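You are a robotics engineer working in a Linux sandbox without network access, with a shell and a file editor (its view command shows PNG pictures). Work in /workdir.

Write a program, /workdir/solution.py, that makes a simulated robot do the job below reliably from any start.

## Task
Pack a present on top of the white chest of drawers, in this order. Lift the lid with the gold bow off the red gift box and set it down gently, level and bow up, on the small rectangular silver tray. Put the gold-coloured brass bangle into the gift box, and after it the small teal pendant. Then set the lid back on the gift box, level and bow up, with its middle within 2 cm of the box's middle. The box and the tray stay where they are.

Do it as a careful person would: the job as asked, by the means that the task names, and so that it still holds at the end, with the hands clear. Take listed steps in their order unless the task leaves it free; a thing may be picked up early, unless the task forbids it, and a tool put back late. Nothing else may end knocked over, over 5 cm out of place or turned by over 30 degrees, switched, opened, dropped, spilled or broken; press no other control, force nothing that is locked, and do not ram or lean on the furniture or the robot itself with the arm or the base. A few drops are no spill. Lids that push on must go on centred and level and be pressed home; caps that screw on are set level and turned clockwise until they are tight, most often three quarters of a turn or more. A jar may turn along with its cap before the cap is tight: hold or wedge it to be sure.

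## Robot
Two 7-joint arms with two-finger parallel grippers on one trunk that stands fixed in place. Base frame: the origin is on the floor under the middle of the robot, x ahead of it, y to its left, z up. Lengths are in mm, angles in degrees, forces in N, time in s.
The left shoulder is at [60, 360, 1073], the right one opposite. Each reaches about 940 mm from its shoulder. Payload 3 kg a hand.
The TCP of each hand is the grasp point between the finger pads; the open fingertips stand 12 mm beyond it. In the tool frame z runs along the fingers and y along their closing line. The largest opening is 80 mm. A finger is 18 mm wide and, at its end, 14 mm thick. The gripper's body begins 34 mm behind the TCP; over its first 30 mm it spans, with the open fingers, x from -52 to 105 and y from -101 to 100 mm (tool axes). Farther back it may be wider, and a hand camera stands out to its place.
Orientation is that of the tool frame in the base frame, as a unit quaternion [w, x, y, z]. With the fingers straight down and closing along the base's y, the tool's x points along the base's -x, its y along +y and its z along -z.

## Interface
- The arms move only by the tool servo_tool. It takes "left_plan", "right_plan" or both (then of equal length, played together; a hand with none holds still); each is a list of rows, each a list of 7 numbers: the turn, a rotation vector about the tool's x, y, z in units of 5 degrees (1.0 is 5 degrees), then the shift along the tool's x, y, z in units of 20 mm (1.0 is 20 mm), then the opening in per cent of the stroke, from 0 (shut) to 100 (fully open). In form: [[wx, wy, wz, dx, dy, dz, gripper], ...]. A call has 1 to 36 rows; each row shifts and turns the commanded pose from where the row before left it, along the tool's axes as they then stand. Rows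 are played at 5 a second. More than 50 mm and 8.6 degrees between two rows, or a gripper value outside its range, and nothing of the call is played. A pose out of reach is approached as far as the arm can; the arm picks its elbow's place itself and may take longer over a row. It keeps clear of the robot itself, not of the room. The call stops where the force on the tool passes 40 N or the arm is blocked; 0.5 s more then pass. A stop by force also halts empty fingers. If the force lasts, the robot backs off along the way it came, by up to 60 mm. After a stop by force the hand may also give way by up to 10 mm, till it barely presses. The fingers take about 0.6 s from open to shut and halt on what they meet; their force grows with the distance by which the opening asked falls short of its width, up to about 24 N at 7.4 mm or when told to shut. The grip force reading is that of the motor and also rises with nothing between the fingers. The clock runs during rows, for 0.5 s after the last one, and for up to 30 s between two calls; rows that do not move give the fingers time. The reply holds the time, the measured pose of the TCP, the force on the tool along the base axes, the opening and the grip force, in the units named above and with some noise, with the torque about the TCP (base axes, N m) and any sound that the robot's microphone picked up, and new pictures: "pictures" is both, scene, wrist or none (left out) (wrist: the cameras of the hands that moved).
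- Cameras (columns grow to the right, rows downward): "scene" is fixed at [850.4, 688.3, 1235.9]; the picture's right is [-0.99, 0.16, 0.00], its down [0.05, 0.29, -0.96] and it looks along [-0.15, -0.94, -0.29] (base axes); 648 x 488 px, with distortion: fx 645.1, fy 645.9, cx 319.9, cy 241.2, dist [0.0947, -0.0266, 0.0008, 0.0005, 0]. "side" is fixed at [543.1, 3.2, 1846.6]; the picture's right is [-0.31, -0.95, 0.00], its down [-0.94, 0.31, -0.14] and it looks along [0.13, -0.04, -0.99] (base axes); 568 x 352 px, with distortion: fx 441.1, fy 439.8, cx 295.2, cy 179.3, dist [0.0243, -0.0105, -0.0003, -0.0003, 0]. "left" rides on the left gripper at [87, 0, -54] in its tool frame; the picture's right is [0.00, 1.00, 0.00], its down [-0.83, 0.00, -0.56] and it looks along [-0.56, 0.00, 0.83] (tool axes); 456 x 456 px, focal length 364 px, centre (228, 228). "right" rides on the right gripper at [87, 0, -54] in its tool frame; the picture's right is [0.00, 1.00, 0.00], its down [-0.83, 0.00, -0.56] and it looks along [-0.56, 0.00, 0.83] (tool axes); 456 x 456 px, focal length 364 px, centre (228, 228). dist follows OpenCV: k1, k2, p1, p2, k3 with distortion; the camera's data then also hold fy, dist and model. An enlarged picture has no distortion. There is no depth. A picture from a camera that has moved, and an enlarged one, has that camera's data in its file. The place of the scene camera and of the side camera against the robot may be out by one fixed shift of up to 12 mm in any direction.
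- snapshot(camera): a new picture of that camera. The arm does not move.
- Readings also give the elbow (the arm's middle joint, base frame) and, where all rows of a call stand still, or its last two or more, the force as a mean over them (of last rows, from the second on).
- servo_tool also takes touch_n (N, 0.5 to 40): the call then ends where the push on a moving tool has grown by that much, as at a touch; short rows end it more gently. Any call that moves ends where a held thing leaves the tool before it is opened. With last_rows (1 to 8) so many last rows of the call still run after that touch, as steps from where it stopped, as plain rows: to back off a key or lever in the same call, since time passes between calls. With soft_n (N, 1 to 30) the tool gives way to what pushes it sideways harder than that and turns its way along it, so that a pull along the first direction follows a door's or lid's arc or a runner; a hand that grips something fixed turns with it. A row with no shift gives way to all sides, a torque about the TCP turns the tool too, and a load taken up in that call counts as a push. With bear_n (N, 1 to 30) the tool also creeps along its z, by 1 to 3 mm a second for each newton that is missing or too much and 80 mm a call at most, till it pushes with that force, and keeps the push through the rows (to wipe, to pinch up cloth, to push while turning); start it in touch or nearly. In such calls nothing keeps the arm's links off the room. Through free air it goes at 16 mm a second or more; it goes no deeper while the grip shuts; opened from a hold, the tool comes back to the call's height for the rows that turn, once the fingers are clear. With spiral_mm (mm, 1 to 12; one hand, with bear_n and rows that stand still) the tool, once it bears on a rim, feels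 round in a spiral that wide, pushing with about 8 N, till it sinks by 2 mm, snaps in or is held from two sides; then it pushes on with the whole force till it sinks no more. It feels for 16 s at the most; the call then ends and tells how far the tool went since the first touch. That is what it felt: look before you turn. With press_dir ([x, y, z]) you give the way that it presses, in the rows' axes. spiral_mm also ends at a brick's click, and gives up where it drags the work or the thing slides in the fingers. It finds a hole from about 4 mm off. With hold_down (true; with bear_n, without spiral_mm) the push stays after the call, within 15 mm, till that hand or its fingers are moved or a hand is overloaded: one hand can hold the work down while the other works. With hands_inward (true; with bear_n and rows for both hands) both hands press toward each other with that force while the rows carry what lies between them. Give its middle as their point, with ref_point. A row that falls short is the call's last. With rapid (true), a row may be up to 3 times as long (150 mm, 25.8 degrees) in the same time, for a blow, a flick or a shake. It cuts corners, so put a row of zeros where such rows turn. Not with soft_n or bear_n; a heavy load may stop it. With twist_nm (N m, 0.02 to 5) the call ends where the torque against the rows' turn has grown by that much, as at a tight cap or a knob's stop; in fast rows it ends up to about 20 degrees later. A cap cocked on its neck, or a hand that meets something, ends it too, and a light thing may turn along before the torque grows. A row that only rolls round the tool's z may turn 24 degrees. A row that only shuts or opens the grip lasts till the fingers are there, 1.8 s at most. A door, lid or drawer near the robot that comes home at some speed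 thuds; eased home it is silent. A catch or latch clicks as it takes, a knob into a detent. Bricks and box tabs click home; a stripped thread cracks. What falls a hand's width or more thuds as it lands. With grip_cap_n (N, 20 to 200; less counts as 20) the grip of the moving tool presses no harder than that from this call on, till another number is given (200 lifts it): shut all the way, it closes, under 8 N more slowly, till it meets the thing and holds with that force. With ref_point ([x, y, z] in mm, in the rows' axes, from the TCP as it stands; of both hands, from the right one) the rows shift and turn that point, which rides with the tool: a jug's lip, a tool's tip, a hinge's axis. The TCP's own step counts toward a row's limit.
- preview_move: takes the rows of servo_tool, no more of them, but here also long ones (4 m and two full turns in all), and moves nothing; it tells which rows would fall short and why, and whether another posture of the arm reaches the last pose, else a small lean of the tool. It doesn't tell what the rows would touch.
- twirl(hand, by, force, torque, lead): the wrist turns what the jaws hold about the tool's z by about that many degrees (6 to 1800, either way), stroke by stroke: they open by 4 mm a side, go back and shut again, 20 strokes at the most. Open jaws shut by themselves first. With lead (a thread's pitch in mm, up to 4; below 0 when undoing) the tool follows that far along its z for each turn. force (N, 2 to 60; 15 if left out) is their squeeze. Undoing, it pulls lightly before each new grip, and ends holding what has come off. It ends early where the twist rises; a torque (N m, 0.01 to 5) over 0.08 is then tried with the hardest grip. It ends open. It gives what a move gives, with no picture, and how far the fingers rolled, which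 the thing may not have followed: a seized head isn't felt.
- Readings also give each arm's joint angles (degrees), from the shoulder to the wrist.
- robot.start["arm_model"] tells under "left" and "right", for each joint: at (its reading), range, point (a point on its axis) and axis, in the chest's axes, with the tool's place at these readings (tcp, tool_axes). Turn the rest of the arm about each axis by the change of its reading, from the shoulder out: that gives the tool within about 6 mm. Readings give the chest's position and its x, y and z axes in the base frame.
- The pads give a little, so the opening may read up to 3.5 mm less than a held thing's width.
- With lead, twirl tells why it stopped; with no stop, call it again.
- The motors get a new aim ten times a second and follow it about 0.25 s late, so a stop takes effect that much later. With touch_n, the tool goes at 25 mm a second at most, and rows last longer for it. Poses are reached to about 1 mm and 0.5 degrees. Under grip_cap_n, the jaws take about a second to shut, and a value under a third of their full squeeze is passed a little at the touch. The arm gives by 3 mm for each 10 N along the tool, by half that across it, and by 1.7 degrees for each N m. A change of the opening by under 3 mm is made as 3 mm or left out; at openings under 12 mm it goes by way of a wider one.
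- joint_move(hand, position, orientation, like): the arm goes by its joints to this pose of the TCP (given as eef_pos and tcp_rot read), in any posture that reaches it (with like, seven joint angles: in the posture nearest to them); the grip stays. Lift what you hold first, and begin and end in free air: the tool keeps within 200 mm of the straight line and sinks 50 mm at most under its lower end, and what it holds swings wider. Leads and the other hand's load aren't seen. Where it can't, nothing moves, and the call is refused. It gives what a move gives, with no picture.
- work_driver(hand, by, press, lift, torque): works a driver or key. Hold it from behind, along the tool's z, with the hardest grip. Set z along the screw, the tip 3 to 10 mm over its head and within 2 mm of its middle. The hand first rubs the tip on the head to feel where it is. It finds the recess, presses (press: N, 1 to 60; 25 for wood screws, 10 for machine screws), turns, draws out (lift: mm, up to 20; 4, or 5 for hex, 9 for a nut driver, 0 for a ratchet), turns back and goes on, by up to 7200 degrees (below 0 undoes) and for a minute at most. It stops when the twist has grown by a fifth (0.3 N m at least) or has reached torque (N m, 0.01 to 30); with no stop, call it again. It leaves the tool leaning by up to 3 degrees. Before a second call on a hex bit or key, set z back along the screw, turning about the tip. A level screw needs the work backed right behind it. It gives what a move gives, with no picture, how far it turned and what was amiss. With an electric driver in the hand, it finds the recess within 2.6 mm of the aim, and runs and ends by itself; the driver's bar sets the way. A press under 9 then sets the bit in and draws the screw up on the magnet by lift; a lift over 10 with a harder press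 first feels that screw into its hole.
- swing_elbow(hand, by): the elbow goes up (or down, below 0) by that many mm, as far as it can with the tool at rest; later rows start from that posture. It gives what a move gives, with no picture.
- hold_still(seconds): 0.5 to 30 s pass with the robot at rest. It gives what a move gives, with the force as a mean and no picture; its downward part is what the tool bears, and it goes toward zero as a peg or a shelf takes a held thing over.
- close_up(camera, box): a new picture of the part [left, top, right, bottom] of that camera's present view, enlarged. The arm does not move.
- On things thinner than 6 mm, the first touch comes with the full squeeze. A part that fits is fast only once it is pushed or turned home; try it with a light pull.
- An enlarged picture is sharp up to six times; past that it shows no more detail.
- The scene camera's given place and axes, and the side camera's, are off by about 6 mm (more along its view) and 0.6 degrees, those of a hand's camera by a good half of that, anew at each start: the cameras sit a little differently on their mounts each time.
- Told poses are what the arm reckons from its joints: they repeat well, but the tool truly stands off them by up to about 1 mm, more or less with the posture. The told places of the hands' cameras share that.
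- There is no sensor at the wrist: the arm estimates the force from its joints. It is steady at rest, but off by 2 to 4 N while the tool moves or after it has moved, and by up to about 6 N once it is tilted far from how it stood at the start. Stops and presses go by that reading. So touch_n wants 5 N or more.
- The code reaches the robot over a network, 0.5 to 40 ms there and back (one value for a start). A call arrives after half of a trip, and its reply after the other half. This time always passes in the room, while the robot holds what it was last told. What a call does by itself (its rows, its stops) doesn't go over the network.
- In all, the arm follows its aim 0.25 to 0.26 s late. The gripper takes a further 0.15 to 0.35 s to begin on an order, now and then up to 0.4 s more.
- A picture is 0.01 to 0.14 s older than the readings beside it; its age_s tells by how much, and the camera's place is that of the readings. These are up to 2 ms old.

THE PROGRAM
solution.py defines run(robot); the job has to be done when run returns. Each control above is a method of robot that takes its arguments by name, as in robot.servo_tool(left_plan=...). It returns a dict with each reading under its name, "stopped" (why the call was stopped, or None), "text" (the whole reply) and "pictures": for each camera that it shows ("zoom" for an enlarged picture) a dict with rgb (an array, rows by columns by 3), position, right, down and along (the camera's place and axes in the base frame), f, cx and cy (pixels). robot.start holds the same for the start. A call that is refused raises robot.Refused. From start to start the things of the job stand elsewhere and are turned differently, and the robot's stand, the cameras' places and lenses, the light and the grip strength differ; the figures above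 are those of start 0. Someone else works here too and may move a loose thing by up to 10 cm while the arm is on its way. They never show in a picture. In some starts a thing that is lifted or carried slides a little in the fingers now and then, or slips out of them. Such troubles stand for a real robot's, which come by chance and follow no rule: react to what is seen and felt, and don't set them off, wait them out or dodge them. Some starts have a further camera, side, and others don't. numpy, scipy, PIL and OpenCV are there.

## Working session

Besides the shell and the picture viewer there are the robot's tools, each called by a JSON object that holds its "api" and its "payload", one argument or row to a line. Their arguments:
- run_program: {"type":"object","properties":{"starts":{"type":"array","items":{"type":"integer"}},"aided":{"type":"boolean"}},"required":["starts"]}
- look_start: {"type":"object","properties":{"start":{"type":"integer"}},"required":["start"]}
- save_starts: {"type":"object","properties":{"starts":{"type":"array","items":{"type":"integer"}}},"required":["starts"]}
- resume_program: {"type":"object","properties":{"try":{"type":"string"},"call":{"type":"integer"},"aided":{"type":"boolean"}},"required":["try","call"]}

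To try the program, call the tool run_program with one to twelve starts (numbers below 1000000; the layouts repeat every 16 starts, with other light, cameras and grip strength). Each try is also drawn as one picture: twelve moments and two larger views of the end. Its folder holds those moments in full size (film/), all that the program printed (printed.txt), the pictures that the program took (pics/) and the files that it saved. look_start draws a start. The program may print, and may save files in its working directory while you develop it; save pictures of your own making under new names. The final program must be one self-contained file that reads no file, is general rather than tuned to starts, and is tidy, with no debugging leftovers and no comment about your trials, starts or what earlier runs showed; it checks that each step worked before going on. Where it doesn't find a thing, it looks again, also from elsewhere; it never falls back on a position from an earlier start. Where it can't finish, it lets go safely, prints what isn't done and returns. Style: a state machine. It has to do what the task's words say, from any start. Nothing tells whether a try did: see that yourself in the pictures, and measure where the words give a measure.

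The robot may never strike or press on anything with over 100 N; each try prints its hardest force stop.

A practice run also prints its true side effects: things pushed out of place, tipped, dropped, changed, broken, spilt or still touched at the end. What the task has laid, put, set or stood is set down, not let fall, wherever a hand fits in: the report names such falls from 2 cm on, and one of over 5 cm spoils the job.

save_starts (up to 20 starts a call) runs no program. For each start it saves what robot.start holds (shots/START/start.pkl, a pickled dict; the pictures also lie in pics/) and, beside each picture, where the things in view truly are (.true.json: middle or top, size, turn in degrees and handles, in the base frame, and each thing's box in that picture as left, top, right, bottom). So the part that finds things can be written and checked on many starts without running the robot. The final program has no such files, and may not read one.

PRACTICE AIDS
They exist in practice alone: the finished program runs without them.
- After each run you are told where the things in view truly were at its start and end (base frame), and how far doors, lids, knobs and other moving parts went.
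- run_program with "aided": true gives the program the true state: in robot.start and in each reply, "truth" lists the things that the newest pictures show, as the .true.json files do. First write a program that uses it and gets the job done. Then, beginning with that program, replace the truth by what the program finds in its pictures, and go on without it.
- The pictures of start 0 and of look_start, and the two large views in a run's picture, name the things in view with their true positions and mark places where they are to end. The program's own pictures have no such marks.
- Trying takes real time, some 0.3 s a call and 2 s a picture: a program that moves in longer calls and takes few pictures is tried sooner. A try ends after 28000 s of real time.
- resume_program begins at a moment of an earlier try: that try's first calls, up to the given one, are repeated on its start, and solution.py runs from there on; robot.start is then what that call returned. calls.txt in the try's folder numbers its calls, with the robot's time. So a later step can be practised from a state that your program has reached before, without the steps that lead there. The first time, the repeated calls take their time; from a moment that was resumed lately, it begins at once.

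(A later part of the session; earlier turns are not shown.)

```bash
cd /workdir && cat src/a_head.py src/b_see.py
```

```text
"""Pack a present: lid onto the tray, bangle and pendant into the gift box, lid back on.

Lengths are in mm and angles in degrees, in the base frame unless noted. The hands work with
their cameras on the far side, leaning forward: that reaches under the wall cabinet and lets
the cameras look straight down.
"""
from collections import namedtuple
from copy import copy
from itertools import product

import cv2
import numpy as np
from scipy import ndimage
from scipy.spatial import cKDTree
from scipy.spatial.transform import Rotation

HANDS = ("left", "right")
SIDE = {"left": 1.0, "right": -1.0}
UP = np.array([0.0, 0.0, 1.0])

# The furniture.
TOP = 860.0
TOP_DEPTH, TOP_WIDTH = 470.0, 930.0
CABINET_BEHIND_FRONT = 306.0
CABINET_UNDERSIDE = TOP + 245.0

# The things. Each has its origin in the middle of its underside.
LID_HALF, LID_HEIGHT, LID_ROUND, LID_BEVEL = 44.5, 29.0, 6.0, 2.5
KNOT_TOP, LOOP_TURN, RIBBON_HALF = 52.0, 7.0, 9.25
LID_SEAT = 6.0
BOX_HALF, BOX_INSIDE, BOX_HEIGHT, BOX_FLOOR = 40.2, 38.7, 32.0, 4.0
TRAY_HALF, TRAY_HEIGHT = (65.0, 45.0), 9.0
RING_OUTSIDE, RING_INSIDE, RING_HEIGHT = 33.6, 31.8, 16.0
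DISC_RADIUS, DISC_HEIGHT, FACE_RADIUS, EYE_REACH = 13.0, 5.5, 11.5, 21.0

# The gripper, in its own frame.
STROKE = 80.0
FINGER_HALF, FINGER_TIP, FINGER_THICK = 10.1, 12.0, 14.0
PAD_THICK, PAD_BACK = 9.0, -3.1
PAD_PROFILE = ((10.1, PAD_BACK), (-10.1, PAD_BACK), (10.1, 9.8), (7.9, FINGER_TIP))


# ---------------------------------------------------------------- poses

def turn(vector):
    """The rotation matrix of a rotation vector."""
    return cv2.Rodrigues(np.radians(np.asarray(vector, float)))[0]


def turn_of(matrix):
    """The rotation vector of a rotation matrix."""
    return Rotation.from_matrix(matrix).as_rotvec(degrees=True)


def wrap(angle, period=360.0):
    return (angle + period / 2) % period - period / 2


def toward(heading):
    return np.array([np.cos(np.radians(heading)), np.sin(np.radians(heading)), 0.0])


def heading_of(vector):
    return float(np.degrees(np.arctan2(vector[1], vector[0])))


def apart(a, b):
    """The level distance between two points."""
    return float(np.hypot(a[0] - b[0], a[1] - b[1]))


class Pose:
    """A place p and axes R (as columns)."""

    def __init__(self, p, R=np.eye(3)):
        self.p, self.R = np.asarray(p, float), R

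    def __matmul__(self, other):
        return Pose(self(other.p), self.R @ other.R)

    def __call__(self, points):
        return np.asarray(points) @ self.R.T + self.p

    def inverse(self):
        return Pose(-self.R.T @ self.p, self.R.T)

    def moved(self, shift):
        return Pose(self.p + shift, self.R)

    def at_height(self, z):
        return Pose([self.p[0], self.p[1], z], self.R)

    def steps_to(self, goal, shift, angle):
        """Evenly spaced poses on the straight way to goal, the last being goal."""
        way, twist = goal.p - self.p, turn_of(self.R.T @ goal.R)
        n = int(np.ceil(max(np.linalg.norm(way) / shift, np.linalg.norm(twist) / angle, 1)))
        return [Pose(self.p + way * k / n, self.R @ turn(twist * k / n)) for k in range(1, n + 1)]

    @property
    def yaw(self):
        return heading_of(self.R[:, 1]) - 90.0

    @property
    def tilt(self):
        return float(np.degrees(np.arccos(np.clip(self.R[2, 2], -1, 1))))


def level(x, y, z, yaw=0.0):
    return Pose([x, y, z], turn(UP * yaw))


def leaning(heading, lean):
    """Tool axes with the fingers leaning toward heading and the camera on the far side."""
    return turn(UP * heading) @ turn([0, -lean, 0]) @ np.diag([1.0, -1.0, -1.0])


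def corners(xs, ys, zs):
    return np.array(list(product(xs, ys, zs)), float)


def circle(radius, z, n=48):
    a = np.linspace(0, 2 * np.pi, n, endpoint=False)
    return np.stack([radius * np.cos(a), radius * np.sin(a), np.full(n, z)], 1)


# ---------------------------------------------------------------- pictures

CELL = 2.0
PLAN_X, PLAN_Y = np.arange(460.0, 1140.0, CELL), np.arange(-640.0, 640.0, CELL)
MOUNT = Pose([87.0, 0.0, -54.0], np.array([[0, 1, 0], [-0.8271, 0, -0.5621], [-0.5621, 0, 0.8271]]).T)


def ramp(values, low, high):
    return np.clip((values - low) / (high - low), 0, 1).astype(np.float32)


def sample(image, uv):
    """The image's values at the pixels uv, which have the shape (rows, columns, 2)."""
    return cv2.remap(image, uv.astype(np.float32), None, cv2.INTER_LINEAR, borderMode=cv2.BORDER_CONSTANT)


def blank(image, uv, border):
    """Clears the convex hull of the pixels uv, and a border round it."""
    hull = cv2.convexHull(np.round(np.clip(uv, -5000, 5000)).astype(np.int32))
    cv2.fillConvexPoly(image, hull, 0)
    cv2.polylines(image, [hull], True, 0, 2 * border + 1)


class View:
    """A hand camera's picture. Each colour has a mask from 0 to 1 and a shade that is linear in light."""

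    def __init__(self, picture, tool, opening, mount=MOUNT):
        self.tool, self.opening = tool, opening
        self.f, self.centre = picture["f"], np.array([picture["cx"], picture["cy"]]) - 0.5
        rgb = cv2.GaussianBlur(np.asarray(picture["rgb"], np.float32), (0, 0), 0.7)
        r, g, b = cv2.split(rgb / self._white(rgb))
        high, low = np.maximum(np.maximum(r, g), b), np.minimum(np.minimum(r, g), b)
        self.light = (r + g + b) / 3
        red = ramp((r - np.maximum(g, b)) / (r + 0.05), 0.25, 0.55)
        gold = ramp((np.minimum(r, g) - b) / (g + 0.05), 0.12, 0.42)
        teal = ramp((g - r - np.maximum(b - 1.25 * g, 0)) / (g + 0.05), 0.12, 0.4)
        dark = 1 - ramp(self.light, 0.3, 0.6)
        self.mask = {"red": red, "gold": gold, "teal": teal, "dark": dark,
                     "rim": ramp((r - g) / (r + 0.05), 0.05, 0.45) * (1 - gold),
                     "wrap": ramp((r - b) / (r + 0.05), 0.2, 0.55), "ribbon": gold,
                     "thing": np.maximum(ramp((high - low) / (high + 0.05), 0.15, 0.35),
                                         1 - ramp(self.light, 0.3, 0.5))}
        self.shade = {"rim": r - g, "gold": r - b, "wrap": r - b, "ribbon": g - b, "teal": g - r, "dark": -self.light}
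        self.aim(mount)

    @staticmethod
    def _white(rgb):
        """The colour of the white top: the usual colour of the light, nearly grey pixels."""
        pixels = rgb[::4, ::4].reshape(-1, 3)
        grey = pixels[pixels.min(1) >= 0.62 * pixels.max(1)]
        grey = grey if len(grey) > 200 else pixels
        light = grey.sum(1)
        return np.maximum(np.median(grey[light >= 0.6 * np.percentile(light, 90)], 0), 1)

    def aim(self, mount):
        """Sets the camera on this mount and marks the pixels that the fingers leave free."""
        self.camera = self.tool @ mount
        self.free = np.ones(self.light.shape, np.float32)
        inner = self.opening / 2
        tip = corners((-FINGER_HALF, FINGER_HALF), (inner, inner + FINGER_THICK), (PAD_BACK, FINGER_TIP))
        root = np.vstack([corners((-10, 10), (inner + 8, inner + FINGER_THICK), (PAD_BACK,)),
                          corners((-12, 12), (inner + 10, inner + 27), (-22, -34))])
        for part, side in product((tip, root), (1, -1)):
            blank(self.free, self.project(self.tool(part * [1, side, 1])), 3)

    def without(self, points):
        """This view with the convex body round the points out of sight."""
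        view = copy(self)
        view.free = self.free.copy()
        blank(view.free, self.project(points), 3)
        return view

    def project(self, points, camera=None):
        camera = camera or self.camera
        local = (points - camera.p) @ camera.R
        return self.centre + self.f * local[..., :2] / np.maximum(local[..., 2:], 1.0)

    def plan_to_picture(self, z):
        """The homography from (column, row) of the plan at height z to the picture."""
        lens = np.array([[self.f, 0, self.centre[0]], [0, self.f, self.centre[1]], [0, 0, 1]])
        origin = np.array([PLAN_X[0], PLAN_Y[0], z]) - self.camera.p
        return lens @ self.camera.R.T @ np.column_stack([[0, CELL, 0], [CELL, 0, 0], origin])

    def plan(self, image, z):
        """An image of this view as it lies on the level plane at height z: rows are x, columns y."""
        scale = CELL * self.f / max(self.camera.p[2] - z, 1.0)
        if scale > 2.2 and image.dtype == np.float32:
            image = cv2.GaussianBlur(image, (0, 0), min(0.35 * scale, 4.0))
        return cv2.warpPerspective(image, self.plan_to_picture(z), (len(PLAN_Y), len(PLAN_X)),
                                   flags=cv2.INTER_LINEAR | cv2.WARP_INVERSE_MAP)

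    def values(self, image, points):
        """An image's values at those of the points that are in sight."""
        uv = self.project(points)[None]
        return sample(image, uv)[sample(self.free, uv) > 0.9]


# ---------------------------------------------------------------- fitting outlines to edges

# How many pixels from where it is expected an edge is sought, round by round.
NEAR, USUAL, FAR = (5, 3, 2, 2), (12, 8, 5, 3, 2, 2), (30, 22, 16, 12, 8, 5, 3, 2, 2)


class Edge(namedtuple("Edge", "points normals colour")):
    """Points of a body at which a colour ends, with the picture's directions that lead out of it."""

    def where(self, keep):
        return Edge(self.points[keep], self.normals[keep], self.colour)


def outline(vertices, uv, colour, spacing=5.0, hole=False):
    """Points on the outline of a convex body whose vertices lie at uv, with normals away from colour."""
    ring = cv2.convexHull(uv.astype(np.float32), returnPoints=False).ravel()
    ring = np.append(ring, ring[0])
    sides = np.diff(uv[ring], axis=0)
    run = np.concatenate([[0], np.cumsum(np.linalg.norm(sides, axis=1))])
    at = np.linspace(0, run[-1], int(np.clip(run[-1] / spacing, 24, 160)), endpoint=False) + 1e-3
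    k = np.searchsorted(run, at) - 1
    length = (run[k + 1] - run[k])[:, None]
    points = vertices[ring[k]] + (vertices[ring[k + 1]] - vertices[ring[k]]) * (at - run[k])[:, None] / length
    normals = sides[k, ::-1] * [1, -1] / length
    return Edge(points, -normals if hole else normals, colour)


def find_edges(view, colour, uv, normals, reach):
    """How far along each normal the colour ends, and whether it clearly does."""
    t = np.arange(-reach - 3, reach + 3.1, 0.5)
    line = uv[:, None] + t[:, None] * normals[:, None]
    mask, shade = sample(view.mask[colour], line), sample(view.shade[colour], line)
    drop = (mask[:, :-6] - mask[:, 6:]) * (sample(view.free, line)[:, 3:-3] > 0.9)
    best = 3 + np.argmax((drop * np.exp(-0.5 * (t[3:-3] / (reach + 1)) ** 2))[:, 3:-3], 1)
    rows = np.arange(len(uv))[:, None]
    near = best[:, None] + 3 + np.arange(-4, 5)
    slope = np.maximum(shade[rows, near - 1] - shade[rows, near + 1], 1e-4) ** 2
    return (slope * t[near]).sum(1) / slope.sum(1), drop[rows[:, 0], best] > 0.22


def nudged(pose, step):
    return Pose(pose.p + step[:3], turn(step[3:]) @ pose.R)


def fit_pose(pose, views, edges_of, project, spread, reaches):
    """Moves pose until its edges lie on those in the views; spread tells how far it is likely to be off.

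    Gives the pose, the share of the edge points in sight that agree with it, and the share in sight.
    """
    first, spread = pose, np.array(spread, float)
    agreed = in_sight = 0.0
    for reach in reaches:
        rows, gaps, seen, most = [], [], 0, 0.0
        for view in views:
            count = total = 0
            for edge in edges_of(view, pose):
                uv = project(view, pose, edge.points)
                free = sample(view.free, uv[None])[0] > 0.9 if len(uv) else np.zeros(0, bool)
                total, count = total + len(uv), count + free.sum()
                if not free.any():
                    continue
                points, normals, uv = edge.points[free], edge.normals[free], uv[free]
                gap, clear = find_edges(view, edge.colour, uv, normals, reach)
                slopes = [((project(view, nudged(pose, 0.1 * unit), points) - uv) * normals).sum(1) / 0.1
                          for unit in np.eye(6)]
                rows.append(np.array(slopes).T[clear])
                gaps.append(gap[clear])
            seen, most = seen + count, max(most, count / max(total, 1))
        if sum(map(len, gaps)) < 12:
            return pose, 0.0, most
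        J, gap = np.vstack(rows), np.concatenate(gaps)
        drift = np.concatenate([pose.p - first.p, turn_of(pose.R @ first.R.T)])
        step, scale = np.zeros(6), max(0.6, reach / 4)
        for _ in range(6):
            weight = 0.25 / scale ** 2 / (1 + ((gap - J @ step) / scale) ** 2)
            step = np.linalg.solve(J.T @ (J * weight[:, None]) + np.diag(spread ** -2),
                                   J.T @ (weight * gap) - drift / spread ** 2)
        pose = nudged(pose, step)
        agreed, in_sight = float(np.sum(np.abs(gap - J @ step) < 1.5) / seen), most
    return pose, agreed, in_sight


def pad_edges(view, mount):
    """The outlines of both dark finger pads but for their grooved inner faces."""
    edges = []
    for side in (1, -1):
        inner = view.opening / 2
        pad = np.array([(x, side * y, z) for x, z in PAD_PROFILE for y in (inner, inner + PAD_THICK)])
        edge = outline(pad, view.project(pad, mount), "dark", 3.0)
        edges.append(edge.where(np.abs(edge.points[:, 1]) > inner + 2))
    return edges


def calibrate(views):
    """Finds where a hand's camera truly sits from the finger pads in its pictures."""
    def contrast(mount, edges):
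        total = 0.0
        for view, edge in edges:
            uv = view.project(edge.points, mount)
            sides = sample(view.mask["dark"], np.stack([uv - 3 * edge.normals, uv + 3 * edge.normals]))
            total += np.sum(sides[0] - sides[1])
        return total

    for view in views:
        view.free[:] = 1
    edges = [(view, edge) for view in views for edge in pad_edges(view, MOUNT)]
    shifts = np.arange(-9, 9.1, 1.5)
    rough = max((MOUNT.moved(MOUNT.R @ shift) for shift in product(shifts, shifts, shifts[::2])),
                key=lambda mount: contrast(mount, edges))
    mount, agreed, _ = fit_pose(rough, views, pad_edges, lambda view, m, points: view.project(points, m),
                                (4, 4, 4, 0.1, 0.1, 0.1), (6, 4, 3, 2))
    mount = mount if agreed > 0.3 else MOUNT
    for view in views:
        view.aim(mount)
    return mount


# ---------------------------------------------------------------- the things' looks

def rounded_square(half, radius, z):
    arc = circle(radius, z, 16)
    centres = [(1, 1), (-1, 1), (-1, -1), (1, -1)]
    return np.vstack([arc[np.arange(4 * k, 4 * k + 5) % 16] + np.array([*centre, 0]) * (half - radius)
                      for k, centre in enumerate(centres)])


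LID_SHAPE = np.vstack([rounded_square(LID_HALF, LID_ROUND, 0.0)] + [
    rounded_square(LID_HALF - inset, LID_ROUND - inset, LID_HEIGHT - drop)
    for inset, drop in (LID_BEVEL * (1 - toward(angle)[:2]) for angle in (0, 22, 45, 67, 90))])
RIBBON = corners((-RIBBON_HALF, RIBBON_HALF), (-40, 40), (LID_HEIGHT + 0.4,))
LOOPS = np.array([(along * x, y, z) for along in (1, -1) for y in (-9.5, 9.5) for x, z in
                  ((30, KNOT_TOP + 1), (46, 46), (46, LID_HEIGHT))]) @ turn(UP * LOOP_TURN).T
LID_FACE = corners(np.linspace(-36, 36, 9), np.linspace(-36, 36, 9), (LID_HEIGHT,))
LOOP_RIMS = np.array([(along * x, y, z) for along in (1, -1) for y in (-7, 7) for x, z in
                      ((24, 50.5), (29, 51), (34, 50), (39, 47.5), (43, 44))]) @ turn(UP * LOOP_TURN).T
BOX_SHAPE = np.vstack([rounded_square(BOX_HALF, 2.5, z) for z in (0.0, BOX_HEIGHT - 0.5)])
BOX_MOUTH = rounded_square(BOX_INSIDE, 0.5, BOX_HEIGHT)
RING_SHAPE = np.vstack([circle(RING_OUTSIDE - 1.2 * u * u, RING_HEIGHT * (1 + u) / 2)
                        for u in (-1, -0.5, 0, 0.5, 1)])
EYE = circle(3.2, DISC_HEIGHT / 2, 12) + [EYE_REACH - 4.2, 0, 0]
DISC_SHAPE = np.vstack([circle(DISC_RADIUS, z, 32) for z in (0.0, DISC_HEIGHT)])
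DISC_FACE = circle(FACE_RADIUS, DISC_HEIGHT - 1, 32)


def lid_edges(view, pose):
    return [outline(LID_SHAPE, view.project(pose(LID_SHAPE)), "wrap")]


def within(uv, others):
    """Which of the pixels uv lie in the convex hull of the others."""
    hull = cv2.convexHull(others.astype(np.float32))
    return np.array([cv2.pointPolygonTest(hull, (float(u), float(v)), False) > 0 for u, v in uv], bool)


def held_lid_edges(view, pose):
    """The red parts of the lid's outline and the ribbon's edges, where the bow's loops don't hide them."""
    body = outline(LID_SHAPE, view.project(pose(LID_SHAPE)), "rim")
    ribbon = outline(RIBBON, view.project(pose(RIBBON)), "ribbon")
    edges = body.where(np.abs(body.points[:, 0]) > RIBBON_HALF + 2), ribbon.where(np.abs(ribbon.points[:, 1]) < 39.5)
    return [edge.where(~within(view.project(pose(edge.points)), view.project(pose(LOOPS)))) for edge in edges]


def box_edges(view, pose):
    return [outline(BOX_SHAPE, view.project(pose(BOX_SHAPE)), "rim"),
            outline(BOX_MOUTH, view.project(pose(BOX_MOUTH)), "rim", hole=True)]


def bangle_edges(view, pose):
    """The outer outline, and the hole: what the two inner rims leave open of each other."""
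    edges = [outline(RING_SHAPE, view.project(pose(RING_SHAPE)), "gold", 4.0)]
    rims = [circle(RING_INSIDE, z) for z in (0.0, RING_HEIGHT)]
    for rim, other in (rims, rims[::-1]):
        edge = outline(rim, view.project(pose(rim)), "gold", 4.0, hole=True)
        edges.append(edge.where(within(view.project(pose(edge.points)), view.project(pose(other)))))
    return edges


def pendant_edges(view, pose):
    return [outline(DISC_FACE, view.project(pose(DISC_FACE)), "teal", 3.0)]


def pendant_back_edges(view, pose):
    return [outline(DISC_SHAPE, view.project(pose(DISC_SHAPE)), "gold", 3.0)]


def band(inner, outer):
    """A ring-shaped kernel for the plan."""
    r = np.arange(-int(outer / CELL), int(outer / CELL) + 1) * CELL
    radius = np.hypot(*np.meshgrid(r, r))
    return ((radius >= inner) & (radius <= outer)).astype(np.float32)


def turned_grid(yaw, margin):
    """For the cells of a kernel that reaches margin cells each way: their places along and across yaw."""
    r = np.arange(-margin, margin + 1) * CELL
    (x, y), (c, s, _) = np.meshgrid(r, r, indexing="ij"), toward(yaw)
    return c * x + s * y, c * y - s * x


def mean_under(image, free, kernel):
    """The mean of image under the kernel where enough of that is in sight."""
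    kernel = (kernel / kernel.sum()).astype(np.float32)
    seen = cv2.filter2D(free, -1, kernel, borderType=cv2.BORDER_CONSTANT)
    return cv2.filter2D(image * free, -1, kernel, borderType=cv2.BORDER_CONSTANT) / np.maximum(seen, 0.6)


def peaks(score, least, z):
    """The two highest places of a score on the plan, as (score, place), if they are over least."""
    for _ in range(2):
        i, j = np.unravel_index(np.argmax(score), score.shape)
        if score[i, j] > least:
            yield score[i, j], np.array([PLAN_X[i], PLAN_Y[j], z])
        cv2.circle(score, (int(j), int(i)), 20, 0, -1)


def best_few(found):
    """Of (score, pose), the few best poses that lie apart."""
    poses = []
    for _, pose in sorted(found, key=lambda item: -item[0]):
        if all(np.linalg.norm(pose.p - other.p) > 12 for other in poses):
            poses.append(pose)
    return poses[:5]


class Blob(namedtuple("Blob", "cues least face heights yaws")):
    """How a thing roughly looks from above. Its cues, (colour, kernel, weight), add up to a score on the plan,
    which is taken at its face for each of the heights at which it may lie over the top."""

    def __call__(self, views, allowed):
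        """Rough poses of the thing, best first."""
        found = []
        for view, height in product(views, self.heights):
            z = TOP + height + self.face
            free = view.plan(view.free, z)
            score = allowed * sum(weight * mean_under(view.plan(view.mask[colour], z), free, kernel)
                                  for colour, kernel, weight in self.cues)
            found += [(value, Pose(place)) for value, place in peaks(score, self.least, TOP + height)]
        return [level(*pose.p, yaw) for pose in best_few(found) for yaw in self.yaws]


def box_guesses(views, allowed):
    """Rough poses of the open box, best first: squares of its size with a red rim and no red inside."""
    z, found = TOP + BOX_HEIGHT - 1, []
    seen = sum(view.plan(view.free, z) for view in views)
    rim, red = (sum(view.plan(view.mask[colour] * view.free, z) for view in views) / np.maximum(seen, 1)
                for colour in ("rim", "red"))
    line, free = cv2.dilate(ramp(rim, 0.05, 0.3), np.ones((3, 3))), np.minimum(seen, 1)
    for yaw in range(0, 90, 5):
        edge = np.abs(turned_grid(yaw, 30)).max(0) - BOX_HALF
        score = allowed * (mean_under(line, free, np.abs(edge + 1) < 2) - 3 * mean_under(red, free, edge < -6)
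                           - 0.5 * mean_under(line, free, np.abs(edge + 9) < 2))
        found += [(value, level(*place, yaw)) for value, place in peaks(score, 0.25, TOP)]
    return best_few(found)


# guesses gives rough poses; spread tells how far those may be off; tests: (colour, points, least and most share).
Looks = namedtuple("Looks", "edges guesses spread tests")
LOOSE, LEVEL, LYING = (10, 10, 10, 8, 8, 15), (10, 10, 6, 0.02, 0.02, 15), (10, 10, 0.4, 0.02, 0.02, 15)
LOOKS = {
    "lid": Looks(lid_edges,
                 Blob([("red", band(20, 44), 1.0), ("gold", band(0, 12), 0.4)],
                      0.6, LID_HEIGHT, (LID_SEAT, 28.0), (0, 22, 45, 67)),
                 LOOSE, [("wrap", LID_FACE, 0.5, 1)]),
    "box": Looks(box_edges, box_guesses, LYING, [("red", circle(25, BOX_HEIGHT), 0, 0.3)]),
    "bangle": Looks(bangle_edges,
                    Blob([("gold", band(29, 36), 1.5), ("gold", band(0, 22), -1.0), ("gold", band(42, 48), -1.0)],
                         0.25, RING_HEIGHT / 2, (0.0, 14.0, 30.0), (0,)),
                    LOOSE, []),
    "pendant": Looks(pendant_edges,
                     Blob([("teal", band(0, 10), 1.0), ("teal", band(16, 22), -2.0)],
                          0.4, DISC_HEIGHT, (0.0, 30.0), (0,)),
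                     LEVEL, [("teal", circle(7, DISC_HEIGHT), 0.4, 1)]),
    "pendant's back": Looks(pendant_back_edges,
                            Blob([("gold", band(0, 11), 1.0), ("gold", band(17, 23), -2.0)],
                                 0.5, DISC_HEIGHT, (0.0,), (0,)),
                            LYING, [("gold", circle(7, DISC_HEIGHT), 0.5, 1),
                                    ("gold", circle(19, DISC_HEIGHT), 0, 0.25)]),
}


def fit_thing(edges, pose, views, spread, reaches=USUAL):
    return fit_pose(pose, views, edges, lambda view, at, points: view.project(at(points)), spread, reaches)


def colour_share(views, colour, points):
    """How much of a colour there is at the points in sight, and how many they are."""
    values = np.concatenate([view.values(view.mask[colour], points) for view in views])
    return float(values.sum()) / max(len(values), 1), len(values)


def looks_right(name, pose, views):
    return (-12 < pose.p[2] - TOP < 60 and pose.tilt < 60
            and all(least <= colour_share(views, colour, pose(points))[0] <= most
                    for colour, points, least, most in LOOKS[name].tests))


def turned_to_fit(name, pose, views):
    """Turns the lid's x axis along its loops, and the pendant's toward its eye."""
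    if name == "lid":
        across = pose @ level(0, 0, 0, 90)
        (gold, count), (gold_across, count_across) = (colour_share(views, "gold", option(LOOP_RIMS))
                                                      for option in (pose, across))
        return across if gold_across > gold and count_across > 0.75 * count else pose
    if name == "pendant":
        return max((pose @ level(0, 0, 0, angle) for angle in range(0, 360, 5)),
                   key=lambda option: sum(view.values(view.shade["gold"], option(EYE)).sum() for view in views))
    return pose


def starts_for(name, views, allowed, hint):
    if hint:
        yield hint
    yield from LOOKS[name].guesses(views, allowed)


def find_thing(name, views, allowed, rest_at, hint=None):
    """The pose of a thing in the views, or None. It is taken to lie level at the height that rest_at gives
    for its place, unless the views speak against that."""
    looks, best, best_share = LOOKS[name], None, 0.45 if len(views) == 1 else 0.35
    for start in starts_for(name, views, allowed, hint):
        pose, share, in_sight = fit_thing(looks.edges, start, views, looks.spread)
        rest = rest_at(pose.p)
        flat, flat_share, _ = fit_thing(looks.edges, level(*pose.p[:2], rest, pose.yaw), views, LYING, NEAR)
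        benefit = 0.25 if abs(rest - pose.p[2]) < 6 and pose.tilt < 6 else 0.05
        if flat_share > share - benefit and abs(flat.p[2] - rest) < 4:
            pose, share = flat.at_height(rest), max(share, flat_share)
        if share > best_share and in_sight > 0.3 and looks_right(name, pose, views):
            best, best_share = pose, share
            if share > 0.7:
                break
    return best


def box_is_gone(pose, view):
    """Whether the view shows that the open box is no longer where this pose has it."""
    _, share, in_sight = fit_thing(box_edges, pose, [view], LYING)
    return in_sight > 0.15 and share < 0.35


TRAY_RIM_LEVEL = TOP + TRAY_HEIGHT - 2


def tray_cues(view):
    """Plans at the height of the tray's rim: where the view sees, sharp lines, and what is coloured or dark."""
    flat = np.log(view.plan(view.light, TRAY_RIM_LEVEL) + 0.1)
    free = cv2.erode(view.plan(view.free, TRAY_RIM_LEVEL), np.ones((3, 3)))
    busy = ramp(np.hypot(cv2.Sobel(flat, -1, 1, 0), cv2.Sobel(flat, -1, 0, 1)), 0.15, 0.9)
    return np.array([free, free * busy, free * view.plan(view.mask["thing"], TRAY_RIM_LEVEL)])


def tray_is_gone(pose, view):
    """Whether the view shows that the tray's rim is no longer where this pose has it."""
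    free, busy, _ = tray_cues(view)
    points = corners(np.arange(-62, 63, 4), np.arange(-42, 43, 4), (0,))
    rim = pose(points[np.any(np.abs(points[:, :2]) == np.subtract(TRAY_HALF, 3), 1)])
    uv = ((rim[:, 1::-1] - [PLAN_Y[0], PLAN_X[0]]) / CELL)[None]
    in_sight = sample(cv2.erode(free, np.ones((5, 5))), uv) > 0.9
    return in_sight.mean() > 0.15 and sample(cv2.dilate(busy, np.ones((5, 5))), uv)[in_sight].mean() < 0.55


def find_tray(views, allowed):
    """The tray: a rectangle of its size with four busy sides, plain round them and with no colour inside."""
    margin = 44
    window = tuple(slice(max(k.min() - margin, 0), k.max() + margin) for k in np.nonzero(allowed))
    seen, busy, colour = (cue[window] for cue in sum(map(tray_cues, views)))
    busy, colour, free = busy / np.maximum(seen, 1), colour / np.maximum(seen, 1), np.minimum(seen, 1)
    best, best_score = None, 0.23
    for yaw in range(0, 180, 4):
        along, across = turned_grid(yaw, margin)
        u, v = np.abs(along) - TRAY_HALF[0], np.abs(across) - TRAY_HALF[1]
        ends, flanks, edge = (np.abs(u + 3) < 4) & (v < -6), (np.abs(v + 3) < 4) & (u < -6), np.maximum(u, v)
        sides = ends & (along > 0), ends & (along < 0), flanks & (across > 0), flanks & (across < 0)
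        score = allowed[window] * (np.min([mean_under(busy, free, side) for side in sides], 0)
                                   - mean_under(busy, free, np.abs(edge - 9) < 3)
                                   - ramp(mean_under(colour, free, edge < -14), 0.25, 0.8))
        i, j = np.unravel_index(np.argmax(score), score.shape)
        if score[i, j] > best_score:
            best, best_score = level(PLAN_X[window[0]][i], PLAN_Y[window[1]][j], TOP, yaw), score[i, j]
    return best
```

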